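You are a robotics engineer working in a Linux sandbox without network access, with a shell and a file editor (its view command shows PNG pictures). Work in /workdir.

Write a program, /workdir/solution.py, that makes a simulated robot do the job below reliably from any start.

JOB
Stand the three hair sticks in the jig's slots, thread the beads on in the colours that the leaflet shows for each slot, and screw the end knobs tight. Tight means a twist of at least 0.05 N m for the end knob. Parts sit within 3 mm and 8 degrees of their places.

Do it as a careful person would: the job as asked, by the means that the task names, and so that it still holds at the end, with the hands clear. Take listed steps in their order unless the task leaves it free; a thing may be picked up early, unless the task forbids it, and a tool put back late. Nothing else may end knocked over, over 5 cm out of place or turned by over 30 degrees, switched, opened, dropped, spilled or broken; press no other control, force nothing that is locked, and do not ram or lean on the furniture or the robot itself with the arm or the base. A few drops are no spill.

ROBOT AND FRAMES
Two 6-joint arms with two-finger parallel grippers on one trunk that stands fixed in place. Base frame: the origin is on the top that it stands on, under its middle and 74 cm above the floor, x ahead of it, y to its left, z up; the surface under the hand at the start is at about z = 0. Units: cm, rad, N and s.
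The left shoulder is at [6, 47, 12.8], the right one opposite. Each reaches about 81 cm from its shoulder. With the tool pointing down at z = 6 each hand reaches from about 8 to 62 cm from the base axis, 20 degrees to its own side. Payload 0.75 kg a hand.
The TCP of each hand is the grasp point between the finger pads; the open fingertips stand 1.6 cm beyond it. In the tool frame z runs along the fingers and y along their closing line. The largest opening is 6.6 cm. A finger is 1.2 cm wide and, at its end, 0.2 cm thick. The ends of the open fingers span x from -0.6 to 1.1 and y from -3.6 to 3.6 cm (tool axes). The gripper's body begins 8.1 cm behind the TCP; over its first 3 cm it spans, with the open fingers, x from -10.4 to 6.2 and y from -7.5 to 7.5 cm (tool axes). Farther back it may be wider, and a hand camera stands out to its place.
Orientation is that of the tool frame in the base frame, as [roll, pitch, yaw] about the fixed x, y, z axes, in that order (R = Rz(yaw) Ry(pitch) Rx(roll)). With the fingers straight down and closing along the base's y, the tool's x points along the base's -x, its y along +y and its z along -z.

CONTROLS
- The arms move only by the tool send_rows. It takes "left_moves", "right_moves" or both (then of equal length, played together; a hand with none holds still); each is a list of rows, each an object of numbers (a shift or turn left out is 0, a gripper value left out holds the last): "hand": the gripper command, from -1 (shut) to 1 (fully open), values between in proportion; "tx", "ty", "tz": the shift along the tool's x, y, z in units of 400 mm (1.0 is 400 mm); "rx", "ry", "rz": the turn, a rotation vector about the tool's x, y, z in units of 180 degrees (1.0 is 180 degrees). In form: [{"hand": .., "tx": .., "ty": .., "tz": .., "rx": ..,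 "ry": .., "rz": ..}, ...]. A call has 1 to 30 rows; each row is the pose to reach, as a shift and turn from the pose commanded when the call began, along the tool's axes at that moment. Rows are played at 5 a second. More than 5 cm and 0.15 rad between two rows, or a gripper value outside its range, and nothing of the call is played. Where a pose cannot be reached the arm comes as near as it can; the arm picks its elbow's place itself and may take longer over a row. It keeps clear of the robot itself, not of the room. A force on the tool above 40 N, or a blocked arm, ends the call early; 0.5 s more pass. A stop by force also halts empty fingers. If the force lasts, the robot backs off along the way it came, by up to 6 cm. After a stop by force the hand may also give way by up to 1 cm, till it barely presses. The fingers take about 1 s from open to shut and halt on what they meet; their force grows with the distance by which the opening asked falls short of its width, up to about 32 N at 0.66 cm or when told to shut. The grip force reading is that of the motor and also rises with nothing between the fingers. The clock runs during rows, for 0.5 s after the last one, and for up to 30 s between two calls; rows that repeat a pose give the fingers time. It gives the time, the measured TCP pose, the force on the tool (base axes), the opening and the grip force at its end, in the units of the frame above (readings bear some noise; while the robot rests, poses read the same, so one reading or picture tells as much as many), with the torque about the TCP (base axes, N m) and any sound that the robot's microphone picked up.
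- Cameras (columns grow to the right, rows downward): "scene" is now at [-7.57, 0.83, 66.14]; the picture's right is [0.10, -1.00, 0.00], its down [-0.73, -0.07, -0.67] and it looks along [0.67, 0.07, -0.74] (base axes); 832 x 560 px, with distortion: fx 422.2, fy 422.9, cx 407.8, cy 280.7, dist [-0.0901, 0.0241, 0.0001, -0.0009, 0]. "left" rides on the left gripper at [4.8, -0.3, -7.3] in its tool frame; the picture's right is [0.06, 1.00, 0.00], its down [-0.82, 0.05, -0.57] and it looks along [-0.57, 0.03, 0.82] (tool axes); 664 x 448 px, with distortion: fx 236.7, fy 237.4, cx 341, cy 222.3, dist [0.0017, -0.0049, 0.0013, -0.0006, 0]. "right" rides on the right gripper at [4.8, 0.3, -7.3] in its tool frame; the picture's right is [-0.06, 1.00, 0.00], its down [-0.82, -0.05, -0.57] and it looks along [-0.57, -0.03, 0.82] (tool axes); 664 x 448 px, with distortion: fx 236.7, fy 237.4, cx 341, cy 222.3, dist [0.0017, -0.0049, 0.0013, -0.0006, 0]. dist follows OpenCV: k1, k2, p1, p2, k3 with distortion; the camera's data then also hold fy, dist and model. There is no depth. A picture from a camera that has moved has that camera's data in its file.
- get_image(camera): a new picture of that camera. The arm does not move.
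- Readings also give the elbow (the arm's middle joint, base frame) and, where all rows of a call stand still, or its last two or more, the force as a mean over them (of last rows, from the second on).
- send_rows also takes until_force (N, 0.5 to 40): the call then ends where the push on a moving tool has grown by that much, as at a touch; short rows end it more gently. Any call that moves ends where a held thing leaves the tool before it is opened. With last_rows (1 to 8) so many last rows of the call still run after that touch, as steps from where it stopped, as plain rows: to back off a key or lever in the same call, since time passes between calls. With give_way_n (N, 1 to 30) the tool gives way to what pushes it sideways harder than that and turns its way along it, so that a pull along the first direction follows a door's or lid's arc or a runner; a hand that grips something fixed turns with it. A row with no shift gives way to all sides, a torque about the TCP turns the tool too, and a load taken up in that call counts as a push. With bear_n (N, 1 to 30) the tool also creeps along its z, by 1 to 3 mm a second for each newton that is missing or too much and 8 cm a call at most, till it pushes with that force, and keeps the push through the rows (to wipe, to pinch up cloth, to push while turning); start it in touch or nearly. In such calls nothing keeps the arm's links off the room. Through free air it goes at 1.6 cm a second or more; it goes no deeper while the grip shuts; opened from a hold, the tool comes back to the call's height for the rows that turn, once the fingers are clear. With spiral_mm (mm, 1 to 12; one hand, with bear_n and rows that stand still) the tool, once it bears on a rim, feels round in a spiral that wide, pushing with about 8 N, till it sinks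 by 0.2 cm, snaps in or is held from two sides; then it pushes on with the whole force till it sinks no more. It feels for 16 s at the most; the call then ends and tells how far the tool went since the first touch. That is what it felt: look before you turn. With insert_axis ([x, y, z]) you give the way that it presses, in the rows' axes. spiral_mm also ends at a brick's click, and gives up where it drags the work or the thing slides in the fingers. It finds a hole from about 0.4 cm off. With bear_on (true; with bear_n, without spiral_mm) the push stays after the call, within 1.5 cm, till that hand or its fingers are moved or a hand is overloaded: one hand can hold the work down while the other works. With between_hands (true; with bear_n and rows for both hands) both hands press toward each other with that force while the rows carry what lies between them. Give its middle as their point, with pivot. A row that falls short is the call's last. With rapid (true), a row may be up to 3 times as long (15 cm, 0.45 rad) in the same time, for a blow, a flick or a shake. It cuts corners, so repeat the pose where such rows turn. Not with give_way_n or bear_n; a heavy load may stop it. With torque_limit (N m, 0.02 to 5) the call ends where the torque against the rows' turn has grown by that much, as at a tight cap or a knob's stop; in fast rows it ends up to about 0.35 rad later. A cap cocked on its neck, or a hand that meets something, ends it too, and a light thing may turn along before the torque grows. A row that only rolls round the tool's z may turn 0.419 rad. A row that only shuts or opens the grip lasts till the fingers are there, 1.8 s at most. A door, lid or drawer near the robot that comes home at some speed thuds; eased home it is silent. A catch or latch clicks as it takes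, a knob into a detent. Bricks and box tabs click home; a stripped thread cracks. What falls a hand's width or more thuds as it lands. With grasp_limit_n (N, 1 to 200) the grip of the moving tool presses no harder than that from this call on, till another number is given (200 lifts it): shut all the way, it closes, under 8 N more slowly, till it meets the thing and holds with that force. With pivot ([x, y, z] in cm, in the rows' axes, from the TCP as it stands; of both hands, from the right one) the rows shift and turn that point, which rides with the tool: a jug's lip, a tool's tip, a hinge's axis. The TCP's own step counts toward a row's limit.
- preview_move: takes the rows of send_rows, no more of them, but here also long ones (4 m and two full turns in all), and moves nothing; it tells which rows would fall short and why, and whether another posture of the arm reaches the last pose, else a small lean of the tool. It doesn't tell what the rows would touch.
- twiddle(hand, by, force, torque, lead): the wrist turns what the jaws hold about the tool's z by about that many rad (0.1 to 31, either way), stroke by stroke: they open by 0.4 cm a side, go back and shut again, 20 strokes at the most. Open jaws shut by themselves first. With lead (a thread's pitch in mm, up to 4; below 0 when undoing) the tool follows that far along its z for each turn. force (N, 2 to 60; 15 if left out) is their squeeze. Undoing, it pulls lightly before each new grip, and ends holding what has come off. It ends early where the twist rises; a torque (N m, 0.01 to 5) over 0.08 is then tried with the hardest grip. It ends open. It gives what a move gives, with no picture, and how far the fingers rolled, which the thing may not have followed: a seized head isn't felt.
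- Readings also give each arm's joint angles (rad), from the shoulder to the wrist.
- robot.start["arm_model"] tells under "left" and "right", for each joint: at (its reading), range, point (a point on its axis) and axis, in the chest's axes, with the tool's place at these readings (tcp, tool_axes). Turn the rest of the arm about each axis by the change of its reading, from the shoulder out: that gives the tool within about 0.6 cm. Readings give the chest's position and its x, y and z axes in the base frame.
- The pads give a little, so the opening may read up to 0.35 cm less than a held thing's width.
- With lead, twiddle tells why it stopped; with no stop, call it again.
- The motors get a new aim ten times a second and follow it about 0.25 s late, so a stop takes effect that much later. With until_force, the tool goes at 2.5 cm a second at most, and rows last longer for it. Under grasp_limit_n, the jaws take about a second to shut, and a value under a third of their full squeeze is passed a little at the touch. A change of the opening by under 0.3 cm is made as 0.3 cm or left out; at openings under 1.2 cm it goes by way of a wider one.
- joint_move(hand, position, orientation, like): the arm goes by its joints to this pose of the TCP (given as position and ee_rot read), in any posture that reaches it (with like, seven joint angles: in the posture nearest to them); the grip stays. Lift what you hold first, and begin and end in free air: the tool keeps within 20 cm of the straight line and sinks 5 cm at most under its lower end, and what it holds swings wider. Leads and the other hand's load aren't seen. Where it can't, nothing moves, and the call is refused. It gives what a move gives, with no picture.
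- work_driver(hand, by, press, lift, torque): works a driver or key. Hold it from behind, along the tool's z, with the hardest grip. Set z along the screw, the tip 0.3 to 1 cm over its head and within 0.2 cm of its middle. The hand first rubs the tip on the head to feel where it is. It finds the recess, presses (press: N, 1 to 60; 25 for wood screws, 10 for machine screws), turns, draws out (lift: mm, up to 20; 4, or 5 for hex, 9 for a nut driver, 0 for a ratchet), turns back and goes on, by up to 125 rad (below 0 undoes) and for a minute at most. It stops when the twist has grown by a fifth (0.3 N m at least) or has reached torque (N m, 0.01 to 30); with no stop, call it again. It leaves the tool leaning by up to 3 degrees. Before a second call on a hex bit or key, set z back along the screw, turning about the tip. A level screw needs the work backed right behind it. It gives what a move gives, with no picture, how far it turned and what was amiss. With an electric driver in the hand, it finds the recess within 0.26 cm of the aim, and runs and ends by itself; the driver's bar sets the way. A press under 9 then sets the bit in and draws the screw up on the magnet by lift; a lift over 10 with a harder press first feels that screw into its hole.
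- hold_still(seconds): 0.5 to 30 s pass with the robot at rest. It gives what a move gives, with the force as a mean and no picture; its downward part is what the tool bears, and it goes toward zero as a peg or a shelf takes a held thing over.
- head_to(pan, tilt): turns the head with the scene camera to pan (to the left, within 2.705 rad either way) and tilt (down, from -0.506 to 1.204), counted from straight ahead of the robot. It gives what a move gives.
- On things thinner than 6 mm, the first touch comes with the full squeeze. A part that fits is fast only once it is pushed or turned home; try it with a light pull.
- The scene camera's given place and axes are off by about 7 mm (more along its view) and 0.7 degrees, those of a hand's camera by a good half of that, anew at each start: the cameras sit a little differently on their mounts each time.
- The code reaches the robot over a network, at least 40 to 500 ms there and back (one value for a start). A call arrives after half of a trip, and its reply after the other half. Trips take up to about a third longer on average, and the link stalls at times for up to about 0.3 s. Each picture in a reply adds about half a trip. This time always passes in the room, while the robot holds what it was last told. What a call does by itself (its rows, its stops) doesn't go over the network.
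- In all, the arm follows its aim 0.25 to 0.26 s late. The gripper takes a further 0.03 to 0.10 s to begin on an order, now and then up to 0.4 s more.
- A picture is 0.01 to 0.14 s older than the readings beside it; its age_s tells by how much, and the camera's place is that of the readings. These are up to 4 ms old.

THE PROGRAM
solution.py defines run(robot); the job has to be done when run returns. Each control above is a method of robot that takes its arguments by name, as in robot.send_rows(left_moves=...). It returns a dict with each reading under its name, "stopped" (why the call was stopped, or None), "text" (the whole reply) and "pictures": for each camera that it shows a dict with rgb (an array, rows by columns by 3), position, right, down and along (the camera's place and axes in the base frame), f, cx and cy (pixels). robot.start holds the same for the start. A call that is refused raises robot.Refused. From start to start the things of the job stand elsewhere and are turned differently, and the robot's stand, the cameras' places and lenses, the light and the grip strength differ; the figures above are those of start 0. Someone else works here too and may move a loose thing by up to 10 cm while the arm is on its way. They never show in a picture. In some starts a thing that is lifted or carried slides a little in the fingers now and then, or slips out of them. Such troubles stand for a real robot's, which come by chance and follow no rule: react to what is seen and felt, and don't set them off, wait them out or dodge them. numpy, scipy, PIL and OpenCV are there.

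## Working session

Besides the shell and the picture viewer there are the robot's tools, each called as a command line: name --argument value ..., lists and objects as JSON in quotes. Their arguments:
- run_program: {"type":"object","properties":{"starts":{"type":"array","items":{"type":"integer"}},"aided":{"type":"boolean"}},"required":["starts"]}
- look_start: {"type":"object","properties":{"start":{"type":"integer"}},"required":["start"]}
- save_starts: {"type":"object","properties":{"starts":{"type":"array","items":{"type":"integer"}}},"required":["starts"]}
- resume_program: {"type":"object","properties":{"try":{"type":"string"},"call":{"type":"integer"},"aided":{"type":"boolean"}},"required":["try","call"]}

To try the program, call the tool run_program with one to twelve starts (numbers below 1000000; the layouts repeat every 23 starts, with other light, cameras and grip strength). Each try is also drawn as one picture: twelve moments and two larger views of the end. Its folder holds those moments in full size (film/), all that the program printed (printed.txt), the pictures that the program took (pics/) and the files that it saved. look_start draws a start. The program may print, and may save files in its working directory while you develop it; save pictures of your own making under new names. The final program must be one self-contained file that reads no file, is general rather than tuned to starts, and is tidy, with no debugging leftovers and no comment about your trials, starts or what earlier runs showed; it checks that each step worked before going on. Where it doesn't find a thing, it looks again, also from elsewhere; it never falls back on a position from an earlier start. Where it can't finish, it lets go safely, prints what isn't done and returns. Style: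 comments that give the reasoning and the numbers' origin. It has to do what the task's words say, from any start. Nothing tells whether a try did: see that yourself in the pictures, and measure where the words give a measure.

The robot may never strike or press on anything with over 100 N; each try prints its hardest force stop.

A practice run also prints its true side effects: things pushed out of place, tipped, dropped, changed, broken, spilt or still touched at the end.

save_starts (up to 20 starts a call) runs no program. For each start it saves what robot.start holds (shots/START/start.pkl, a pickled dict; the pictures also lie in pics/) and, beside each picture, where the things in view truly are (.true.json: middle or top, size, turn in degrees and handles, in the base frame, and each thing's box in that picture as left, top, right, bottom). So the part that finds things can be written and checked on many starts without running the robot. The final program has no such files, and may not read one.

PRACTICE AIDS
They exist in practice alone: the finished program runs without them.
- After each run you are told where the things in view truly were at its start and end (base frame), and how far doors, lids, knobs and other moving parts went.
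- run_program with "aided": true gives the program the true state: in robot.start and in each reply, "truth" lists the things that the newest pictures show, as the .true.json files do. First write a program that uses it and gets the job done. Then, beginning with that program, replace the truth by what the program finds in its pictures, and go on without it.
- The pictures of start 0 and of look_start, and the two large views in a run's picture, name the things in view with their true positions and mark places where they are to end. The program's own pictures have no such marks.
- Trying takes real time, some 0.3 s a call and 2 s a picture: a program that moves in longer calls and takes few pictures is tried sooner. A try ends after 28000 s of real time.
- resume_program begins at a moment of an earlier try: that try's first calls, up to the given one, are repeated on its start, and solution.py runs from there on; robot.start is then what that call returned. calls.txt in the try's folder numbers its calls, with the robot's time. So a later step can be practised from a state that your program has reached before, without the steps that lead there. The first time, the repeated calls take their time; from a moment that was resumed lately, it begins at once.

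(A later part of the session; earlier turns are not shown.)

```bash
cd /workdir; cat src/s1_geom.py src/s2_view.py src/s3_arm.py
```

```text
import itertools

import cv2
import numpy as np
from scipy import ndimage
from scipy.optimize import least_squares
from scipy.spatial import ConvexHull
from scipy.spatial.transform import Rotation

cv2.setNumThreads(1)


class Trouble(Exception):
    """A step did not work out; the text says which."""


class Lost(Trouble):
    """A thing was not found by the widest search, so trying again is of no use."""


# ---------------------------------------------------------------- geometry
# Lengths are in cm and angles in rad. A pose is a 4 x 4 matrix.

UP = np.array([0.0, 0.0, 1.0])
FINGERS_DOWN = np.diag([-1.0, 1.0, -1.0])


def turn(vector):
    return cv2.Rodrigues(np.asarray(vector, float))[0]


def turn_vector(matrix):
    return Rotation.from_matrix(matrix[:3, :3]).as_rotvec()


def pose(rotation=np.eye(3), position=(0, 0, 0)):
    result = np.eye(4)
    result[:3, :3], result[:3, 3] = rotation, position
    return result


def inverse(frame):
    return pose(frame[:3, :3].T, -frame[:3, :3].T @ frame[:3, 3])


def apply(frame, points):
    return np.asarray(points, float) @ frame[:3, :3].T + frame[:3, 3]


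def nudge(six):
    """The pose for a shift (first three numbers) and a turn vector (last three)."""
    return pose(turn(six[3:6]), six[:3])


def six_of(frame):
    return np.r_[frame[:3, 3], turn_vector(frame)]


def flat(x, y, yaw, z=0.0):
    return pose(turn([0, 0, yaw]), (x, y, z))


def moved(frame, shift):
    return pose(frame[:3, :3], frame[:3, 3] + shift)


def pointing_down(position, yaw=0.0, tilt=0.0):
    """A tool pose with the fingers down; tilt swings their tips away from the camera's side."""
    return pose(turn([0, 0, yaw]) @ turn([0, -tilt, 0]) @ FINGERS_DOWN, position)


def norm(vectors):
    return np.linalg.norm(vectors, axis=-1)


def unit(vectors):
    vectors = np.asarray(vectors, float)
    return vectors / (norm(vectors)[..., None] + 1e-12)


def swing(source, target):
    """The shortest turn that takes one direction to another."""
    axis = np.cross(unit(source), unit(target))
    return turn(unit(axis) * np.arctan2(norm(axis), unit(source) @ unit(target)))


def wrap(angle, period=2 * np.pi):
    return (angle + period / 2) % period - period / 2


def around(point, radius):
    return point[0] - radius, point[0] + radius, point[1] - radius, point[1] + radius


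def level_shifts(reach, step):
    return np.array(list(itertools.product(*[np.arange(-reach, reach, step)] * 2, [0])))


def heading(vector):
    return np.arctan2(vector[1], vector[0])


# ---------------------------------------------------------------- pictures and edge fitting

STEP = 0.5      # px between the samples of a profile across an edge
RANDOM = np.random.default_rng(0)


def sample(image, pixels):
    grid = np.asarray(pixels, np.float32).reshape(len(pixels), -1, 2)
    values = cv2.remap(image, grid[..., 0], grid[..., 1], cv2.INTER_LINEAR, borderMode=cv2.BORDER_REPLICATE)
    return values.reshape(np.shape(pixels)[:-1] + image.shape[2:])


class View:
    """A picture with its lens. camera is its best known pose, free marks what no finger hides."""

    def __init__(self, picture):
        self.image = np.asarray(picture["rgb"], np.float32)
        self.focal = np.array([picture["f"], picture.get("fy", picture["f"])])
        self.centre = np.array([picture["cx"], picture["cy"]])
        self.distortion = np.array(picture.get("dist", np.zeros(5)), float)
        axes = np.transpose([picture["right"], picture["down"], picture["along"]])
        self.camera = pose(Rotation.from_matrix(axes).as_matrix(), picture["position"])
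        self.free = np.pad(np.ones(np.subtract(self.image.shape[:2], 4), np.uint8), 2)

    def project(self, points, frame=None):
        """Pixels of points; frame is their pose in the camera (default: they are in the base frame)."""
        points = apply(inverse(self.camera) if frame is None else frame, points)
        x, y = np.moveaxis(points[..., :2] / np.maximum(points[..., 2:], 0.3), -1, 0)
        k1, k2, p1, p2, k3 = self.distortion
        r = np.minimum(x * x + y * y, 4)
        scale = 1 + r * (k1 + r * (k2 + r * k3))
        return np.stack([x * scale + 2 * p1 * x * y + p2 * (r + 2 * x * x),
                         y * scale + 2 * p2 * x * y + p1 * (r + 2 * y * y)], -1) * self.focal + self.centre

    def ray(self, pixel):
        """The direction of a pixel in the camera's axes."""
        lens = np.array([[self.focal[0], 0, self.centre[0]], [0, self.focal[1], self.centre[1]], [0, 0, 1]])
        return unit(np.r_[cv2.undistortPoints(np.reshape(pixel, (1, 1, 2)).astype(float), lens,
                                              self.distortion).ravel(), 1])

    def on_level(self, pixel, z):
        ray = self.camera[:3, :3] @ self.ray(pixel)
        return self.camera[:3, 3] + ray * (z - self.camera[2, 3]) / ray[2]

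    def shows(self, pixels):
        return sample(self.free, np.clip(pixels, -9, 9999)) > 0

    def profiles(self, pixels, normals, reach):
        """Offsets along the normals, the colours there, and how fast these change."""
        offsets = np.arange(-int(reach / STEP) - 4, int(reach / STEP) + 5) * STEP
        line = pixels[:, None] + offsets[:, None] * normals[:, None]
        along = normals[:, None, ::-1] * [-1, 1]
        colours = sum(sample(self.image, line + k * along) for k in (-1, 0, 1)) / 3
        return offsets[1:-1], colours[:, 1:-1], norm(colours[:, 2:] - colours[:, :-2])


def contrast(view, pixels, normals):
    """0 to 1: how much the colour changes across an edge. The root evens out light and shade."""
    change = norm(np.sqrt(sample(view.image, pixels + normals) + 8) - np.sqrt(sample(view.image, pixels - normals) + 8))
    return change / (change + 1)


def nearest_edges(offsets, strength, reach):
    """Each profile's best edge near offset 0, to a fraction of a pixel, and its strength."""
    peak = strength >= ndimage.maximum_filter1d(strength, 3, axis=1)
    best = np.clip((peak * np.sqrt(strength) * np.exp(-0.5 * (offsets / reach) ** 2)).argmax(1), 2, len(offsets) - 3)
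    around = np.take_along_axis(strength, best[:, None] + np.arange(-2, 3), 1)
    weights = np.maximum(around - 0.4 * around[:, 2:3], 0) + 1e-6
    return offsets[best] + STEP * (weights @ np.arange(-2, 3)) / weights.sum(1), around[:, 2]


def along_lines(view, frame, starts, ends, spacing):
    """Points about spacing px apart on straight edges, with their pixels and normals."""
    starts, ends = np.asarray(starts, float), np.asarray(ends, float)
    run = view.project(ends, frame) - view.project(starts, frame)
    length = np.r_[0, np.cumsum(np.minimum(norm(run), 600))]
    at = np.arange(spacing / 2, length[-1], spacing)
    edge = np.searchsorted(length, at) - 1
    share = (at - length[edge]) / np.diff(length)[edge]
    points = starts[edge] + (ends - starts)[edge] * share[:, None]
    return points, view.project(points, frame), unit(run[edge, ::-1] * [1, -1])


def pixel_motion(view, frame, points, normals):
    """How far each point moves along its normal for each of the six motions of the frame."""
    still = view.project(points, frame)
    return np.stack([((view.project(points, frame @ nudge(motion)) - still) * normals).sum(1) / 1e-4
                     for motion in np.eye(6) * 1e-4], 1)


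def search_motion(offsets, evidence, motion, centre, spread):
    """The motion that puts most points on edges: random trials, narrowing down on the best."""
    trials = centre + RANDOM.normal(size=(3000, 6)) * spread
    rows = np.arange(len(evidence))
    for blur in (2.5, 2, 1.5, 1, 0.7, 0.5):
        smooth = ndimage.gaussian_filter1d(evidence, blur / STEP, axis=1, mode="constant")
        smooth[:, [0, -1]] = 0
        index = np.clip((trials @ motion.T - offsets[0]) / STEP + 0.5, 0, len(offsets) - 1).astype(int)
        score = smooth[rows, index].mean(1) - 0.004 * (((trials - centre) / (spread + 1e-9)) ** 2).sum(1)
        elite = trials[np.argsort(-score)[:40]]
        a, b, c = elite[RANDOM.integers(40, size=(3, 1000))]
        trials = np.vstack([elite, a + 0.5 * (b - c) + 0.02 * RANDOM.normal(size=(1000, 6)) * spread])
    return elite[0]


class Fit:
    """Moves a frame, along its own axes and within spread, till a model's edges lie on the pictures'.

    sights pairs each view with its camera's pose in the frame's parent. edges(view, frame in
    the camera) gives points, pixels and outward normals. Wide reaches are searched, narrow
    ones refined. With pivot, spread is about that pose instead of the frame. support is the
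    share of the points that end on an edge."""

    def __init__(self, edges, sights, frame, spread, reaches=(8, 3, 1.5, 1.5), cue=None, pivot=None):
        self.frame, self.support, self.count = frame, 0.0, 0
        lever = np.eye(4) if pivot is None else inverse(frame) @ pivot
        spread = np.asarray(spread, float) + 1e-6
        for reach in reaches:
            parts = []
            for view, camera in sights:
                local = inverse(camera) @ self.frame
                points, pixels, normals = edges(view, local)
                if len(points):
                    offsets, colours, strength = view.profiles(pixels, normals, reach)
                    parts.append((points, pixels, normals, strength * (cue(colours) if cue else 1),
                                  pixel_motion(view, local @ lever, apply(inverse(lever), points), normals)))
            if sum(len(part[0]) for part in parts) < 12:
                self.support, self.count = 0.0, 0
                return
            self.points, pixels, self.normals, strength, motion = (np.concatenate(x) for x in zip(*parts))
            back = six_of(inverse(self.frame @ lever) @ frame @ lever)
            if reach > 3:
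                step = search_motion(offsets, strength / (strength + 30), motion, back, spread)
                self.frame = self.frame @ lever @ nudge(step) @ inverse(lever)
                continue
            found, strength = nearest_edges(offsets, strength, reach)
            step = np.zeros(6)
            for scale in (reach, reach / 2, reach / 3, reach / 3):
                # Neighbouring points err together, so one counts as good to 1 px only.
                weights = strength ** 2 / (strength ** 2 + 12 ** 2) / (1 + ((found - motion @ step) / scale) ** 2) ** 2
                self.information = motion.T * weights @ motion + np.diag(spread ** -2)
                step = np.linalg.solve(self.information, motion.T * weights @ found + back / spread ** 2)
            self.frame = self.frame @ lever @ nudge(step) @ inverse(lever)
            self.good = (np.abs(found - motion @ step) < 0.7) & (strength > 8)
            self.pixels = pixels + found[:, None] * self.normals
            self.support, self.count = self.good.mean(), self.good.sum()


# ---------------------------------------------------------------- the arms

JOINTS = [0, 1, 3, 4, 5, 6]     # of the seven readings the third is a joint with no range
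FULL_OPENING = 6.6
WRIST_TO_TCP = 20.1             # from the arm model
LEAST_ELBOW = 0.6               # the elbow is straight at 0.2; nearer to that, poses get touchy
LEAST_WRIST = 0.4               # likewise the wrist, which is straight at 0


class Arm:
    """One arm, driven in joint space so that friction and zero errors can be allowed for."""

    def __init__(self, robot, side):
        self.robot, self.side = robot, side
        model, chest = robot.start["arm_model"][side], np.array(robot.start["chest position"])
        self.model_angles = np.array(model["at"])[JOINTS]
        self.limits = np.array(model["range"])[JOINTS]
        self.points = np.array(model["point"])[JOINTS] + chest
        self.axes = unit(np.array(model["axis"])[JOINTS])
        self.model_tool = pose(Rotation.from_matrix(np.transpose(model["tool_axes"])).as_matrix(),
                               np.array(model["tcp"]) + chest)
        self.shoulder = self.points[1]
        self.zero = np.zeros(6)             # true joint angle minus its reading
        self.shift = np.zeros(3)            # the arm's place relative to where the head saw the jig
        self.mount = np.eye(4)              # the hand camera in the tool frame
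        # Each joint rests short of its command by  offset + friction * (sign of its last motion).
        # Both are tracked by a Kalman filter; the first guesses are typical readings, in mrad.
        self.lag = np.array([[0, 0, 0, 0, 0, 0], [3, 11, 8.5, 10, 3.5, 3]]).T / 1000
        self.lag_cov = np.array([np.diag(v) ** 2 for v in zip([3, 10, 10, 4, 5, 3], [1.5, 4, 3, 4, 2, 1.5])]) / 1e6
        self.read(robot.start)
        self.command, self.in_step = self.q.copy(), False

    # -- kinematics

    def chain(self, q):
        """Joint axes, points on them, and the tool's pose at the true angles q."""
        rotation, shift, axes, points = np.eye(3), np.zeros(3), np.empty((6, 3)), np.empty((6, 3))
        for i in range(6):
            axes[i], points[i] = rotation @ self.axes[i], rotation @ self.points[i] + shift
            step = turn(axes[i] * (q[i] - self.model_angles[i]))
            rotation, shift = step @ rotation, step @ (shift - points[i]) + points[i]
        return axes, points, pose(rotation, shift) @ self.model_tool

    def invert(self, goal, q):
        """Damped Newton steps from q; a turn of 1 rad counts as 20 cm."""
        for _ in range(30):
            axes, points, tool = self.chain(q)
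            error = np.r_[goal[:3, 3] - tool[:3, 3], 20 * turn_vector(goal[:3, :3] @ tool[:3, :3].T)]
            if norm(error) < 1e-3:
                return q, True
            jacobian = np.vstack([np.cross(axes, tool[:3, 3] - points).T, 20 * axes.T])
            step = np.linalg.solve(jacobian.T @ jacobian + 0.01 * np.eye(6), jacobian.T @ error)
            q = q + step * min(1, 0.4 / np.abs(step).max())
        return q, False

    def tool(self, q=None):
        return moved(self.chain((self.q if q is None else q) + self.zero)[2], self.shift)

    def solve(self, goal, near=None):
        """The readings at which the tool is truly at goal (elbow up), or None if out of reach."""
        goal = moved(goal, -self.shift)
        wrist = goal[:3, 3] - WRIST_TO_TCP * goal[:3, 2] - self.shoulder
        if not 12 < norm(wrist) < 60:
            return None
        if near is None:
            bend = 2 * np.arccos(norm(wrist) / 60.6)            # both links are 30.3 long
            lift = np.pi / 2 - np.arcsin(wrist[2] / norm(wrist)) - bend / 2
            sense = np.sign(self.axes[0, 2])                    # the arms are mirror images of each other
            near = np.array([sense * heading(wrist), lift - 0.2, bend + 0.2, 0, 0, 0])
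            in_wrist = Rotation.from_matrix(self.chain(near)[2][:3, :3].T @ goal[:3, :3])
            near[3:] = in_wrist.as_euler("ZYZ") * [sense, 1, sense]
        q, found = self.invert(goal, near + self.zero)
        q = q - self.zero
        inside = np.all(q > self.limits[:, 0] + 0.08) and np.all(q < self.limits[:, 1] - 0.08)
        return q if found and inside and q[2] > LEAST_ELBOW and q[4] > LEAST_WRIST else None

    # -- talking to the robot

    def read(self, reply):
        """The pose is read more finely than the angles, so the angles are refined from it."""
        self.reply = reply
        tool = pose(Rotation.from_euler("xyz", reply[self.side + "_ee_rot"]).as_matrix(),
                    reply[self.side + "_position"])
        self.q = self.invert(tool, np.array(reply[self.side + "_joint angles"])[JOINTS])[0]
        self.width = reply[self.side + "_gripper_width"]
        self.squeeze = reply[self.side + "_grasp_force"]

    def get_in_step(self):
        """Rows count from the commanded pose, which is not reported; an absolute move fixes it."""
        self.command = self.q + self.lag[:, 0]
        tool = self.chain(self.command)[2]
        self.read(self.robot.joint_move(
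            hand=self.side, position=tool[:3, 3].tolist(), like=np.insert(self.command, 2, 0).tolist(),
            orientation=Rotation.from_matrix(tool[:3, :3]).as_euler("xyz").tolist()))
        self.in_step = True

    def send(self, commands, opening=None, **options):
        """Plays joint commands as rows, 30 to a call. Returns False if a torque_limit ended them."""
        for first in range(0, len(commands), 30):
            origin, rows = inverse(self.chain(self.command)[2]), []
            for q in commands[first:first + 30]:
                row = six_of(origin @ self.chain(q)[2]) / [40, 40, 40, np.pi, np.pi, np.pi]
                rows.append(dict(zip(("tx", "ty", "tz", "rx", "ry", "rz"), row.tolist())))
                if opening is not None:
                    rows[-1]["hand"] = float(2 * opening / FULL_OPENING - 1)
            self.read(self.robot.send_rows(**{self.side + "_moves": rows}, **options))
            self.command = q
            stopped = self.reply["stopped"]
            if stopped:                         # after a stop the measured pose is the commanded one
                self.command, self.in_step = self.q.copy(), False
                if "torque_limit" in options and "torque" in stopped:
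                    return False
                raise Trouble(stopped.split(";")[0])
        return True

    def follow(self, path, speed=3.0, free=True, **options):
        """Runs through joint readings at up to speed cm a row, easing in and out.

        In free air the lag that is left at the end trains the friction model."""
        path = np.vstack([self.q, path])
        tools = [self.tool(q) for q in path]
        steps = [six_of(inverse(a) @ b) for a, b in zip(tools, tools[1:])]
        rows = np.r_[0, np.cumsum([max(norm(s[:3]) / speed, norm(s[3:]) / min(0.11, speed / 12), 1e-6)
                                   for s in steps])]
        pace = np.ones(int(np.ceil(rows[-1])) + 1)
        pace[0], pace[-1] = 0.6, 0.4
        commands, last, run = [], self.q, np.zeros(6)
        for at in np.cumsum(pace) * rows[-1] / pace.sum():
            q = np.array([np.interp(at, rows, path[:, j]) for j in range(6)])
            run = np.where((q - last) * run > 0, run + q - last, q - last)
            commands.append(q + self.lag[:, 0] + self.lag[:, 1] * np.clip(run / 0.001, -1, 1))
            last = q
        self.send(commands + commands[-1:], **options)
        if free and np.abs(self.command - self.q - self.lag[:, 0]).max() > 0.07:        # friction makes up to 0.03
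            self.command, self.in_step = self.q.copy(), False
            raise Trouble(f"the {self.side} arm fell short")
        travel = norm((self.q - path[0])[:5])
        # The offsets come from gravity, so they drift as the posture changes, most in the big joints.
        self.lag_cov[:, 0, 0] += (np.array([5, 40, 40, 5, 20, 3]) / 1000 * travel) ** 2 + 3e-4 ** 2
        for j in range(6):
            if free and min(abs(run[j]), np.abs(self.q[j] - path[:, j]).max()) > 0.002:
                seen = np.array([1, np.sign(run[j])])
                gain = self.lag_cov[j] @ seen / (seen @ self.lag_cov[j] @ seen + 0.002 ** 2)
                self.lag[j] += gain * (self.command[j] - self.q[j] - seen @ self.lag[j])
                self.lag_cov[j] -= np.outer(gain, seen @ self.lag_cov[j])

    def straight(self, goal, q=None):
        """Joint readings along the straight line to goal, or None if it leaves the reach."""
        q = self.q if q is None else q
        start, path = self.tool(q), []
        six = six_of(inverse(start) @ goal)
        count = int(max(norm(six[:3]) / 1.5, norm(six[3:]) / 0.15)) + 1
        for k in range(1, count + 1):
            q = self.solve(start @ nudge(six * k / count), q)
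            if q is None:
                return None
            path.append(q)
        return path

    def go(self, goal, **options):
        path = self.straight(goal)
        if path is None:
            raise Trouble(f"the {self.side} hand cannot reach {goal[:3, 3].round(1)}")
        self.follow(path, **options)

    def miss(self, goal):
        """Where the tool is relative to goal, along goal's axes."""
        return (inverse(goal) @ self.tool())[:3, 3]

    def reach(self, goal, tolerance, speed=0.6):
        """A move in free air that is repeated while friction leaves it short."""
        for _ in range(4):
            self.go(goal, speed=speed)
            if np.all(np.abs(self.miss(goal)) < tolerance):
                break

    def grip(self, opening, **options):
        self.send([self.command] * 2, opening, **options)

    def holds(self, width=None):
        """The pads give, so the opening reads up to 0.35 less than the width between them."""
        return self.squeeze > 3 and (self.width > 0.2 if width is None else -0.35 < self.width - width < 0.12)

    def relax(self):
        """Takes the allowance for friction out of the command, so the tool presses on nothing."""
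        self.send([self.q + self.lag[:, 0]] * 2)

    def roll(self, angle, step, **options):
        """Turns only the last joint, to a reading. Returns False if a torque_limit ended it."""
        angles = np.linspace(self.command[5], angle, int(abs(angle - self.command[5]) / step) + 2)
        return self.send([np.r_[self.command[:5], a] for a in np.r_[angles[1:], angle]], **options)
```

```bash
cd /workdir; cat src/s4_models.py src/s4b_find.py src/s5_calib.py
```

```text
# ---------------------------------------------------------------- what the things look like
# Sizes were measured in calibrated pictures of the kit and of the hand.

PLATE = np.array([4.15, 9.44, 1.33])        # the jig's plate: half depth, half length, top
BLOCK = np.array([1.59, 8.18, 5.6])         # the block on it
SLOTS = (5.8, 0.0, -5.8)                    # y of slots 1, 2 and 3, marked by as many red dots
DOTS = np.array([(-2.89, y, PLATE[2]) for y in (5.8, 0.45, -0.45, -4.9, -5.8, -6.7)])
FINGERTIP = 1.6                             # beyond the TCP


def ring(radius, z, count=32, phase=0.0):
    angle = phase + np.arange(count) * 2 * np.pi / count
    return np.c_[radius * np.cos(angle), radius * np.sin(angle), np.full(count, z)]


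def rectangle(x, y, z):
    return np.array([(-x, -y, z), (x, -y, z), (x, y, z), (-x, y, z)])


def select(keep, *arrays):
    return tuple(array[keep] for array in arrays)


def finger_corners(opening, side):
    """Near and far corner of a fingertip, its inner edge's far end, and its outer edge's two ends."""
    corners = np.array([(0.79, 0, FINGERTIP), (-0.19, 0, FINGERTIP), (-2.62, 0.68, -5),
                        (0.79, 0.2, FINGERTIP), (1.61, 1.97, -2.5)])
    return (corners + [0, opening / 2, 0]) * [1, side, 1]


def finger_edges(opening):
    def edges(view, frame):
        starts, ends = [], []
        for side in (-1, 1):
            near, far, inner, tip, outer = finger_corners(opening, side)
            for a, b, share in ((near, far, 0.85), (far, inner, 0.6), (tip, outer, 0.7)):
                starts.append(a + 0.1 * (b - a))
                ends.append(a + share * (b - a))
        return along_lines(view, frame, starts, ends, 3)
    return edges


def mask_fingers(view, mount, opening):
    """Blanks each finger and the round boss at its root."""
    root = np.array([(2, 2.3, -5), (2, 0.7, -5.5), (-3.2, 0.8, -6.5), (-3.2, 4, -7.5), (2.5, 4, -7.5)])
    boss = np.vstack([ring(1.1, y, 12)[:, [0, 2, 1]] + [1.85, 0, -5.45] for y in (0.7, 2.6)])
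    for side in (-1, 1):
        base, bulge = ((cloud + [0, opening / 2, 0]) * [1, side, 1] for cloud in (root, boss))
        for cloud in (np.vstack([finger_corners(opening, side), base]), bulge):
            hull = cv2.convexHull(np.round(view.project(cloud, inverse(mount))).astype(np.int32))
            cv2.fillConvexPoly(view.free, hull, 0)
    view.free = cv2.erode(view.free, np.ones((3, 3), np.uint8))


def jig_edges(view, frame):
    """The jig's clean edges: where a side face shows, the edge above it is too faint to use."""
    eye = inverse(frame)[:3, 3]
    facing = np.array([-eye[1], eye[0], eye[1], -eye[0]])
    loops = [(rectangle(*PLATE), facing < PLATE[[1, 0, 1, 0]]),
             (rectangle(*BLOCK), facing < BLOCK[[1, 0, 1, 0]] - 0.5),
             (rectangle(*BLOCK[:2], PLATE[2]), facing > BLOCK[[1, 0, 1, 0]] + 2)]
    starts = np.vstack([loop[use] for loop, use in loops])
    ends = np.vstack([np.roll(loop, -1, 0)[use] for loop, use in loops])
    spacing = 1300 / norm(eye) / 15
    dots = [ring(0.286, 0, 12) + dot for dot in DOTS]
    parts = (along_lines(view, frame, starts, ends, spacing),
             along_lines(view, frame, np.vstack(dots), np.vstack([np.roll(d, -1, 0) for d in dots]), spacing / 2))
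    points, pixels, normals = (np.concatenate(x) for x in zip(*parts))
    towards = eye - points + 1e-9
    low, high = ((BLOCK - 0.03) * [-1, -1, 0] - points) / towards, (BLOCK - 0.03 - points) / towards
    behind_block = np.maximum(np.minimum(low, high).max(1), 0) < np.maximum(low, high).min(1)
    clear = view.shows(pixels + 2 * normals) & view.shows(pixels - 2 * normals)
    return select(~behind_block & clear, points, pixels, normals)


def from_above(view, z, box, cell):
    """The picture redrawn on the level z over box (x0, x1, y0, y1), and where it is seen."""
    x, y = np.meshgrid(np.arange(box[0], box[1], cell), np.arange(box[2], box[3], cell), indexing="ij")
    points = apply(inverse(view.camera), np.stack([x, y, np.full_like(x, z)], -1))
    pixels = view.project(points, np.eye(4))
    return sample(view.image, pixels), view.shows(pixels) & (norm(points[..., :2]) < 2 * points[..., 2])


def blurred(image, sigma):
    return cv2.GaussianBlur(np.float32(image), (0, 0), sigma)


def shifted(image, cells):
    return cv2.warpAffine(image, np.float32([[1, 0, -cells[1]], [0, 1, -cells[0]]]), image.shape[1::-1])


def find_jig(view, box, yaws):
    """Looks for the six red dots together with the three dark slots. Gives a score to 1 and a pose."""
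    cell = 0.15
    plate, seen = from_above(view, PLATE[2], box, cell)
    red = blurred(np.log((plate[..., 0] + 20) / (plate[..., 1] + 20)), 1.3)
    red = np.float32(np.clip(cv2.morphologyEx(red, cv2.MORPH_TOPHAT, np.ones((9, 9))) / 0.3, 0, 1) * seen)
    block, seen = from_above(view, BLOCK[2], box, cell)
    dark = cv2.morphologyEx(blurred(np.log(block[..., 0] + 20), 1.5), cv2.MORPH_BLACKHAT, np.ones((11, 11)))
    dark = cv2.dilate(np.float32(np.clip(dark / 0.5, 0, 1) * seen), np.ones((7, 7)))
    near_red, best = cv2.dilate(red, np.ones((3, 3))), (-1, None)
    for yaw in yaws:
        rotation = turn([0, 0, yaw]) / cell
        dots = [shifted(near_red, rotation @ dot) for dot in DOTS]
        slots = [shifted(dark, rotation @ [0, y, 0]) for y in SLOTS]
        gaps = np.max([shifted(red, rotation @ [DOTS[0, 0], y, 0]) for y in (-3, 3, 4.5, 7.1)], 0)
        score = blurred((np.mean(dots, 0) + np.min(dots, 0) + np.mean(slots, 0) + np.min(slots, 0)) / 4 - gaps / 2, 1)
        i, j = np.unravel_index(score.argmax(), score.shape)
        if score[i, j] > best[0]:
            best = score[i, j], flat(box[0] + i * cell, box[2] + j * cell, yaw)
    return best


def solid_edges(pieces, rims=(), spacing=2.0, held=False):
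    """Edges of a thing made of convex pieces (point clouds, nearest first) and of rims on it.

    A rim is (loop, how many of the pieces can hide it). Fingers lie behind what they hold."""
    def edges(view, frame):
        parts, hulls = [], []

        def add(loop, hiders):
            points, pixels, normals = along_lines(view, frame, loop, np.roll(loop, -1, 0), spacing)
            keep = np.all((pixels > 3) & (pixels < np.subtract(view.image.shape[1::-1], 4)), 1)
            if not held and len(points):
                keep &= view.shows(pixels)
            for hull in hiders:
                outward = unit((np.roll(hull, -1, 0) - hull)[:, ::-1] * [1, -1])
                keep &= (pixels @ outward.T - (hull * outward).sum(1)).max(1) > 1
            parts.append(select(keep, points, pixels, normals))

        for cloud in pieces:
            pixels = view.project(cloud, frame)
            order = cv2.convexHull(np.float32(pixels), returnPoints=False).ravel()
            add(cloud[order], hulls)
            hulls.append(pixels[order])
        for loop, hiders in rims:
            add(loop, hulls[:hiders])
        return tuple(np.concatenate(x) for x in zip(*parts))
    return edges


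def lathe(*profile):
    return np.vstack([ring(radius, z) for radius, z in profile])


# A hair stick has its origin at the blade's point, z along it and y across the flat blade.
COLLAR = 9.7                                # the middle of the brass collar, which is 1 cm high
STICK_LENGTH = 15.5
BRASS_WORK = [lathe((0.19, 14.93), (0.19, 15.36), (0.08, STICK_LENGTH)),
              lathe((0.182, 10.2), (0.182, 14.93)), lathe((0.58, 9.2), (0.58, 10.2))]
SECTION = np.vstack([rectangle(0.15, 0.35, 0), rectangle(0.1, 0.4, 0)])          # its edges are bevelled
BLADE = np.vstack([rectangle(0.05, 0.08, 0), SECTION + UP, SECTION + 9.2 * UP])
COLLAR_RIM = [(ring(0.58, 10.2), 2)]
RACK_PITCH, RACK_FLOOR, RACK_TOP = 4.75, 0.8, 4.85
SHEET = np.array([42.4, 30.2])              # a leaflet's card; it leans back by 30 degrees
MAT_BLUE = np.array([0.8, 1.0, 1.2])        # the mat's mean red and blue against its green


def white_balance(view, jig):
    """Gains that take out a camera's colour cast, judged by the blue mat round the jig."""
    x, y = jig[:2, 3]
    top, seen = from_above(view, 0, (x - 14, x + 13, y - 24, y + 24), 0.5)
    colour = np.median(top[seen & (top[..., 2] > 1.1 * top[..., 0])], 0)
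    return np.float32(MAT_BLUE * colour[1] / colour)


def brassiness(colours):
    """0 to 1: brass holds far less blue than even wood in shadow."""
    return np.clip((np.log((colours[..., 0] + colours[..., 1] + 12) / (2 * colours[..., 2] + 12)) - 0.75) / 0.4, 0, 1)


def brass_inside(colours):
    return 0.1 + np.roll(ndimage.uniform_filter1d(brassiness(colours), 5, axis=1), 4, 1)


def find_rack(view, box):
    """Three brass collars in a row, each with its pin above and its dark blade below."""
    cell = 0.15

    def level(z, measure, slack):
        image, seen = from_above(view, z, box, cell)
        return cv2.dilate(blurred(measure(image) * seen, 1.2), np.ones((slack, slack)))

    def darkness(image):
        return np.clip(1.6 - image.max(2) / 90, 0, 1)

    collar = level(RACK_FLOOR + COLLAR, brassiness, 3)
    stick = collar * (1 + np.mean([level(z, brassiness, 5) for z in (13, 14, 15)], 0)
                      + np.mean([level(z, darkness, 5) for z in (6.5, 7.5, 8.5)], 0)) / 3
    best = -1, None
    for yaw in np.radians(range(-90, 90, 2)):
        step = turn([0, 0, yaw])[:, 0] * RACK_PITCH / cell
        three = [shifted(np.float32(stick), k * step) for k in (-1, 0, 1)]
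        score = blurred(np.min(three, 0) + np.mean(three, 0), 1.5) / 2
        i, j = np.unravel_index(score.argmax(), score.shape)
        if score[i, j] > best[0]:
            best = score[i, j], flat(box[0] + i * cell, box[2] + j * cell, yaw)
    return best


def on_sheet(across, up):
    """Points of a leaflet in its frame, from cm to the reader's right of its middle and cm up it."""
    across, up = np.broadcast_arrays(across, up)
    return np.stack([up * np.sin(np.pi / 6), -across, up * np.cos(np.pi / 6)], -1)


def sheet_edges(view, frame):
    corners = on_sheet(np.array([-1, 1, 1, -1]) * SHEET[0] / 2, np.array([0, 0, 1, 1]) * SHEET[1])
    points, pixels, normals = along_lines(view, frame, np.roll(corners, -1, 0), corners, 4)
    return select(view.shows(pixels), points, pixels, normals)


def paper_inside(colours):
    white = colours.min(2)
    return np.clip((np.roll(white, 5, 1) - np.roll(white, -5, 1)) / 25, 0, 1)


def find_leaflet(view, near):
    fit = Fit(sheet_edges, [(view, view.camera)], near, [2, 3, 0, 0, 0, 0.05], (30, 12, 5, 3), paper_inside)
    return Fit(sheet_edges, [(view, view.camera)], fit.frame, [0.3] * 3 + [0.01] * 3, (3, 2, 1.5), paper_inside)


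def prism(sides, radius, bevel, corner):
    """A bead with flat sides, one of them facing y, with bevelled edges and cut corners."""
    return np.array([turn([0, 0, 2 * np.pi * k / sides]) @ (sign * (r * np.tan(np.pi / sides) - corner), r, z)
                     for r, z in ((radius - bevel, -0.6), (radius, bevel - 0.6), (radius, 0.6 - bevel), (radius - bevel, 0.6))
                     for k in range(sides) for sign in (-1, 1)])


# Beads and knobs have z along the hole and their origin 0.6 above the foot, half a bead's height.
BEAD = 1.2
BARREL = lathe((0.55, -0.6), (0.77, -0.45), (0.81, -0.25), (0.81, 0.25), (0.77, 0.45), (0.55, 0.6))
KNOB = lathe((0.62, -0.6), (0.72, -0.5), (0.72, 0.27), (0.64, 0.5), (0.48, 0.7), (0.25, 0.85), (0.05, 0.9))
# For each kind: its outline, its width between the fingers and the number of its flat sides.
SHAPES = {"white": (BARREL, 1.6, 0), "pink": (BARREL, 1.6, 0), "yellow": (BARREL, 1.6, 0),
          "green": (prism(4, 0.725, 0.095, 0.125), 1.4, 4), "blue": (prism(6, 0.76, 0.075, 0), 1.5, 6),
          "knob": (KNOB, 1.4, 0)}


class Part:
    """A bead or a knob. frame is in the base frame, or in the tool's while the part is held."""

    def __init__(self, kind, frame, score=1.0, ground=0.0):
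        self.kind, self.frame, self.score, self.ground = kind, frame, score, ground
        self.sure, self.failures = False, 0

    outline = property(lambda self: SHAPES[self.kind][0])
    sides = property(lambda self: SHAPES[self.kind][2])
    place = property(lambda self: self.frame[:3, 3])
    stance = property(lambda self: round(self.frame[2, 2]))         # 1 on its foot, 0 on its side, -1 on its head

    @property
    def width(self):
        """Between the fingers; a six-sided bead that lies on its side is taken by its corners."""
        return SHAPES[self.kind][1] / (np.cos(np.pi / 6) if self.sides == 6 and self.stance == 0 else 1)

    def edges(self, held=False):
        def visible(view, frame):
            eye = unit(inverse(frame)[:3, 3])
            end = np.sign(eye[2])
            holed = abs(eye[2]) > 0.55 and (self.kind != "knob" or end < 0)
            return solid_edges([self.outline], [(ring(0.258, 0.46 * end), 0)] * int(holed), 1.5, held)(view, frame)
        return visible


# ---------------------------------------------------------------- finding beads and knobs

WORK_AREA, CELL = (-4, 63, -27, 57), 0.2
# Each kind's log(red / green) and log(blue / green) after white balance, and how much they vary.
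HUES = {"white": (0.01, -0.06, 0.07, 0.10), "pink": (0.58, 0.2, 0.2, 0.13), "yellow": (0.13, -0.85, 0.08, 0.3),
        "knob": (0.27, -0.8, 0.08, 0.28), "green": (-0.6, -0.52, 0.2, 0.16), "blue": (-0.4, 0.5, 0.13, 0.09)}


def tones(colours):
    """Two measures of hue, which light and shade change little, and one of brightness."""
    red, green, blue = np.moveaxis(np.log(colours + 8), -1, 0)
    return np.stack([red - green, blue - green, 0.5 * np.log(colours.mean(-1) + 8)], -1)


def likeness(tone, kind):
    hue = HUES[kind]
    return np.exp(-0.25 * (((tone[..., :2] - hue[:2]) / hue[2:]) ** 2).sum(-1))


def open_table(view, tall_things, z, area):
    """The picture redrawn on the level z, and where nothing known hides that level."""
    top, seen = from_above(view, z, area, CELL)
    eye, seen = view.camera[:3, 3], np.uint8(seen)
    for cloud in tall_things:
        cloud = cloud[cloud[:, 2] > z - 0.3]
        if len(cloud):
            shadow = eye[:2] + (cloud[:, :2] - eye[:2]) * (eye[2] - z) / np.maximum(eye[2] - cloud[:, 2:], 2)
            cv2.fillConvexPoly(seen, cv2.convexHull(np.int32((shadow - area[::2])[:, ::-1] / CELL + 0.5)), 0)
    return top, seen


def part_scores(view, tall_things, area, ground):
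    """For each kind a map of spots of its colour and size, and a map of how well the view shows them."""
    top, seen = open_table(view, tall_things, ground + 0.8, area)
    eye, corner = view.camera[:3, 3] - ground * UP, np.array(area[::2])
    cells = np.stack(np.indices(seen.shape, np.float32), -1)
    slant = (cells * CELL + corner - eye[:2]) / (eye[2] - 0.8)
    tone = tones(blurred(top, 0.6))

    def at(offset):
        return sample(tone, (cells + offset / CELL)[..., ::-1])

    # Rings inside, just outside and well outside a bead's outline, which a slanted view draws out.
    inner, outer, far = (np.array([at(radius * way + share * slant * (unit(slant) @ way)[..., None])
                                   for way in ring(1, 0, 12)[:, :2]])
                         for radius, share in ((0.5, 0.2), (1.08, 0.65), (1.7, 0.65)))
    hue_gap, light_gap = norm((inner - outer)[..., :2]), np.maximum(inner - outer, 0)[..., 2]
    # One side in twelve may match its background by chance. White stands out by its brightness too.
    coloured, white = (np.clip(np.partition(gap, 1, axis=0)[1] / 0.2 - 0.25, 0, 1)
                       for gap in (hue_gap, np.hypot(hue_gap, light_gap)))
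    overflow = np.median(norm((outer - far)[..., :2]), 0) / (np.median(norm((inner - far)[..., :2]), 0) + 0.05)
    own = np.median(inner, 0)
    hole = np.clip((own - at(0.3 * slant))[..., 2] / 0.08, 0, 1)
    cues = {"white": white, "yellow": coloured * (0.7 + 0.3 * hole), "knob": coloured * (1 - 0.4 * hole)}
    scores = [cues.get(kind, coloured) * likeness(own, kind) * np.clip(2 - 4 * overflow, 0, 1) for kind in HUES]
    pixels_per_cm = view.focal[0] / eye[2] / (1 + norm(slant) ** 2)
    return np.float32(scores), cv2.erode(seen, np.ones((7, 7))) * np.clip(pixels_per_cm - 2.5, 0, 7)


def find_parts(views, tall_things, area, ground):
    """Parts resting at the height ground on which the views agree, the surest first."""
    total, weight = 0, 0
    for view in views:
        scores, quality = part_scores(view, tall_things, area, ground)
        total = total + np.array([cv2.dilate(score, np.ones((3, 3))) for score in scores]) * quality
        weight = weight + quality
    total, parts = np.array([blurred(score / (weight + 0.5), 1.2) for score in total]), []
    while total.max() > 0.25:
        kind, i, j = np.unravel_index(total.argmax(), total.shape)
        frame = flat(area[0] + i * CELL, area[2] + j * CELL, 0, ground + BEAD / 2)
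        parts.append(Part(list(HUES)[kind], frame, total.max(), ground))
        total[:, max(i - 7, 0):i + 8, max(j - 7, 0):j + 8] = 0
    return parts


# ---------------------------------------------------------------- calibration

def fit_mount(arm, view):
    """Finds the camera's true place on the hand from the fingers' edges (stated error: 4 mm, 0.4 deg)."""
    given = inverse(arm.chain(arm.q)[2]) @ view.camera

    def beside_dark(colours):
        return ndimage.minimum_filter1d(colours.max(2), 7, axis=1) < 90

    fit = Fit(finger_edges(arm.width), [(view, given)], np.eye(4), [0.45] * 3 + [0.003] * 3,
              (35, 8, 3, 1.5), beside_dark)
    arm.mount = inverse(fit.frame) @ given
    return fit.support > 0.85


def lock_on_jig(view, jig, spread, tries=3):
    """Fits the jig from a rough pose; spread is (cm across the view, cm along it, rad)."""
    for _ in range(tries):
        pivot = pose(swing(UP, view.camera[:3, 3] - jig[:3, 3]), jig[:3, 3] + 3 * UP)
        reach = np.clip(3 * spread[0] * view.focal[0] / norm(view.camera[:3, 3] - jig[:3, 3]), 6, 20)
        fit = Fit(jig_edges, [(view, view.camera)], jig, np.repeat(spread, (2, 1, 3)), (reach, 5, 3, 1.5), pivot=pivot)
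        if fit.support > 0.8 and fit.count > 90:
            return fit
    return None


def search_jig(view, near):
    """With the joints' zeros still unknown the camera may be some cm off, also in height."""
    given, (x, y), found = view.camera, near[:2, 3], []
    for lift in (0, -1.2, 1.2, -2.4, 2.4, -3.6, 3.6):
        view.camera = moved(given, lift * UP)
        score, jig = find_jig(view, (x - 14, x + 14, y - 16, y + 16), heading(near[:, 0]) + np.radians(range(-12, 13, 3)))
        found.append((score, moved(jig, -lift * UP)))
    view.camera = given
    for _, jig in sorted(found, key=lambda item: -item[0])[:3]:
        fit = lock_on_jig(view, jig, (0.3, 1.0, 0.05))
        if fit:
            return fit
    return None


class Calibration:
    """Works out an arm's joint zeros from its camera's views of the jig."""

    # Spreads of the joint zeros (stated: 2 to 6 deg at the hand), of the arm's place (the head
    # camera's error) and of what the fingers' edges leave open about the camera's place.
    SPREAD = np.r_[[0.035] * 6, 1.5, 1.5, 0.05, [0.05] * 3, [0.006] * 3]

    def __init__(self, arm, jig):
        self.arm, self.jig, self.mount = arm, jig, arm.mount
        self.values, self.sightings = np.zeros(15), []

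    def add(self, view):
        fit = lock_on_jig(view, self.jig, (0.5, 0.7, 0.02) if len(self.sightings) > 2 else (1, 1, 0.04))
        fit = fit or search_jig(view, self.jig)
        if fit:
            fit = Fit(jig_edges, [(view, view.camera)], fit.frame, [2] * 3 + [0.05] * 3, (1.5, 1.5))
            # No posture fits the model better than about half a millimetre and 0.15 deg.
            covariance = np.linalg.inv(fit.information) / 4 + np.diag([0.06] * 3 + [0.003] * 3) ** 2
            root = np.linalg.cholesky(np.linalg.inv(covariance)).T
            self.sightings.append((view.q, inverse(view.camera) @ fit.frame, root))
            self.solve()
        return bool(fit)

    def use(self, values):
        tips = pose(position=(0, 0, FINGERTIP))
        self.arm.zero, self.arm.shift = values[:6], values[6:9]
        self.arm.mount = tips @ nudge(values[9:]) @ inverse(tips) @ self.mount

    def errors(self, values):
        self.use(values)
        arm, errors = self.arm, [values / self.SPREAD]
        for q, seen, root in self.sightings:
            errors.append(root @ six_of(inverse(arm.tool(q) @ arm.mount @ seen) @ self.jig))
        return np.concatenate(errors)

    def solve(self):
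        self.values = least_squares(self.errors, self.values, x_scale=self.SPREAD, loss="soft_l1",
                                    f_scale=2, max_nfev=12).x
        misfit = norm(self.errors(self.values)[15:].reshape(-1, 6))
        if len(misfit) > 4 and misfit.max() > 8:        # a view that locked on the wrong edges
            del self.sightings[misfit.argmax()]
            self.solve()
```

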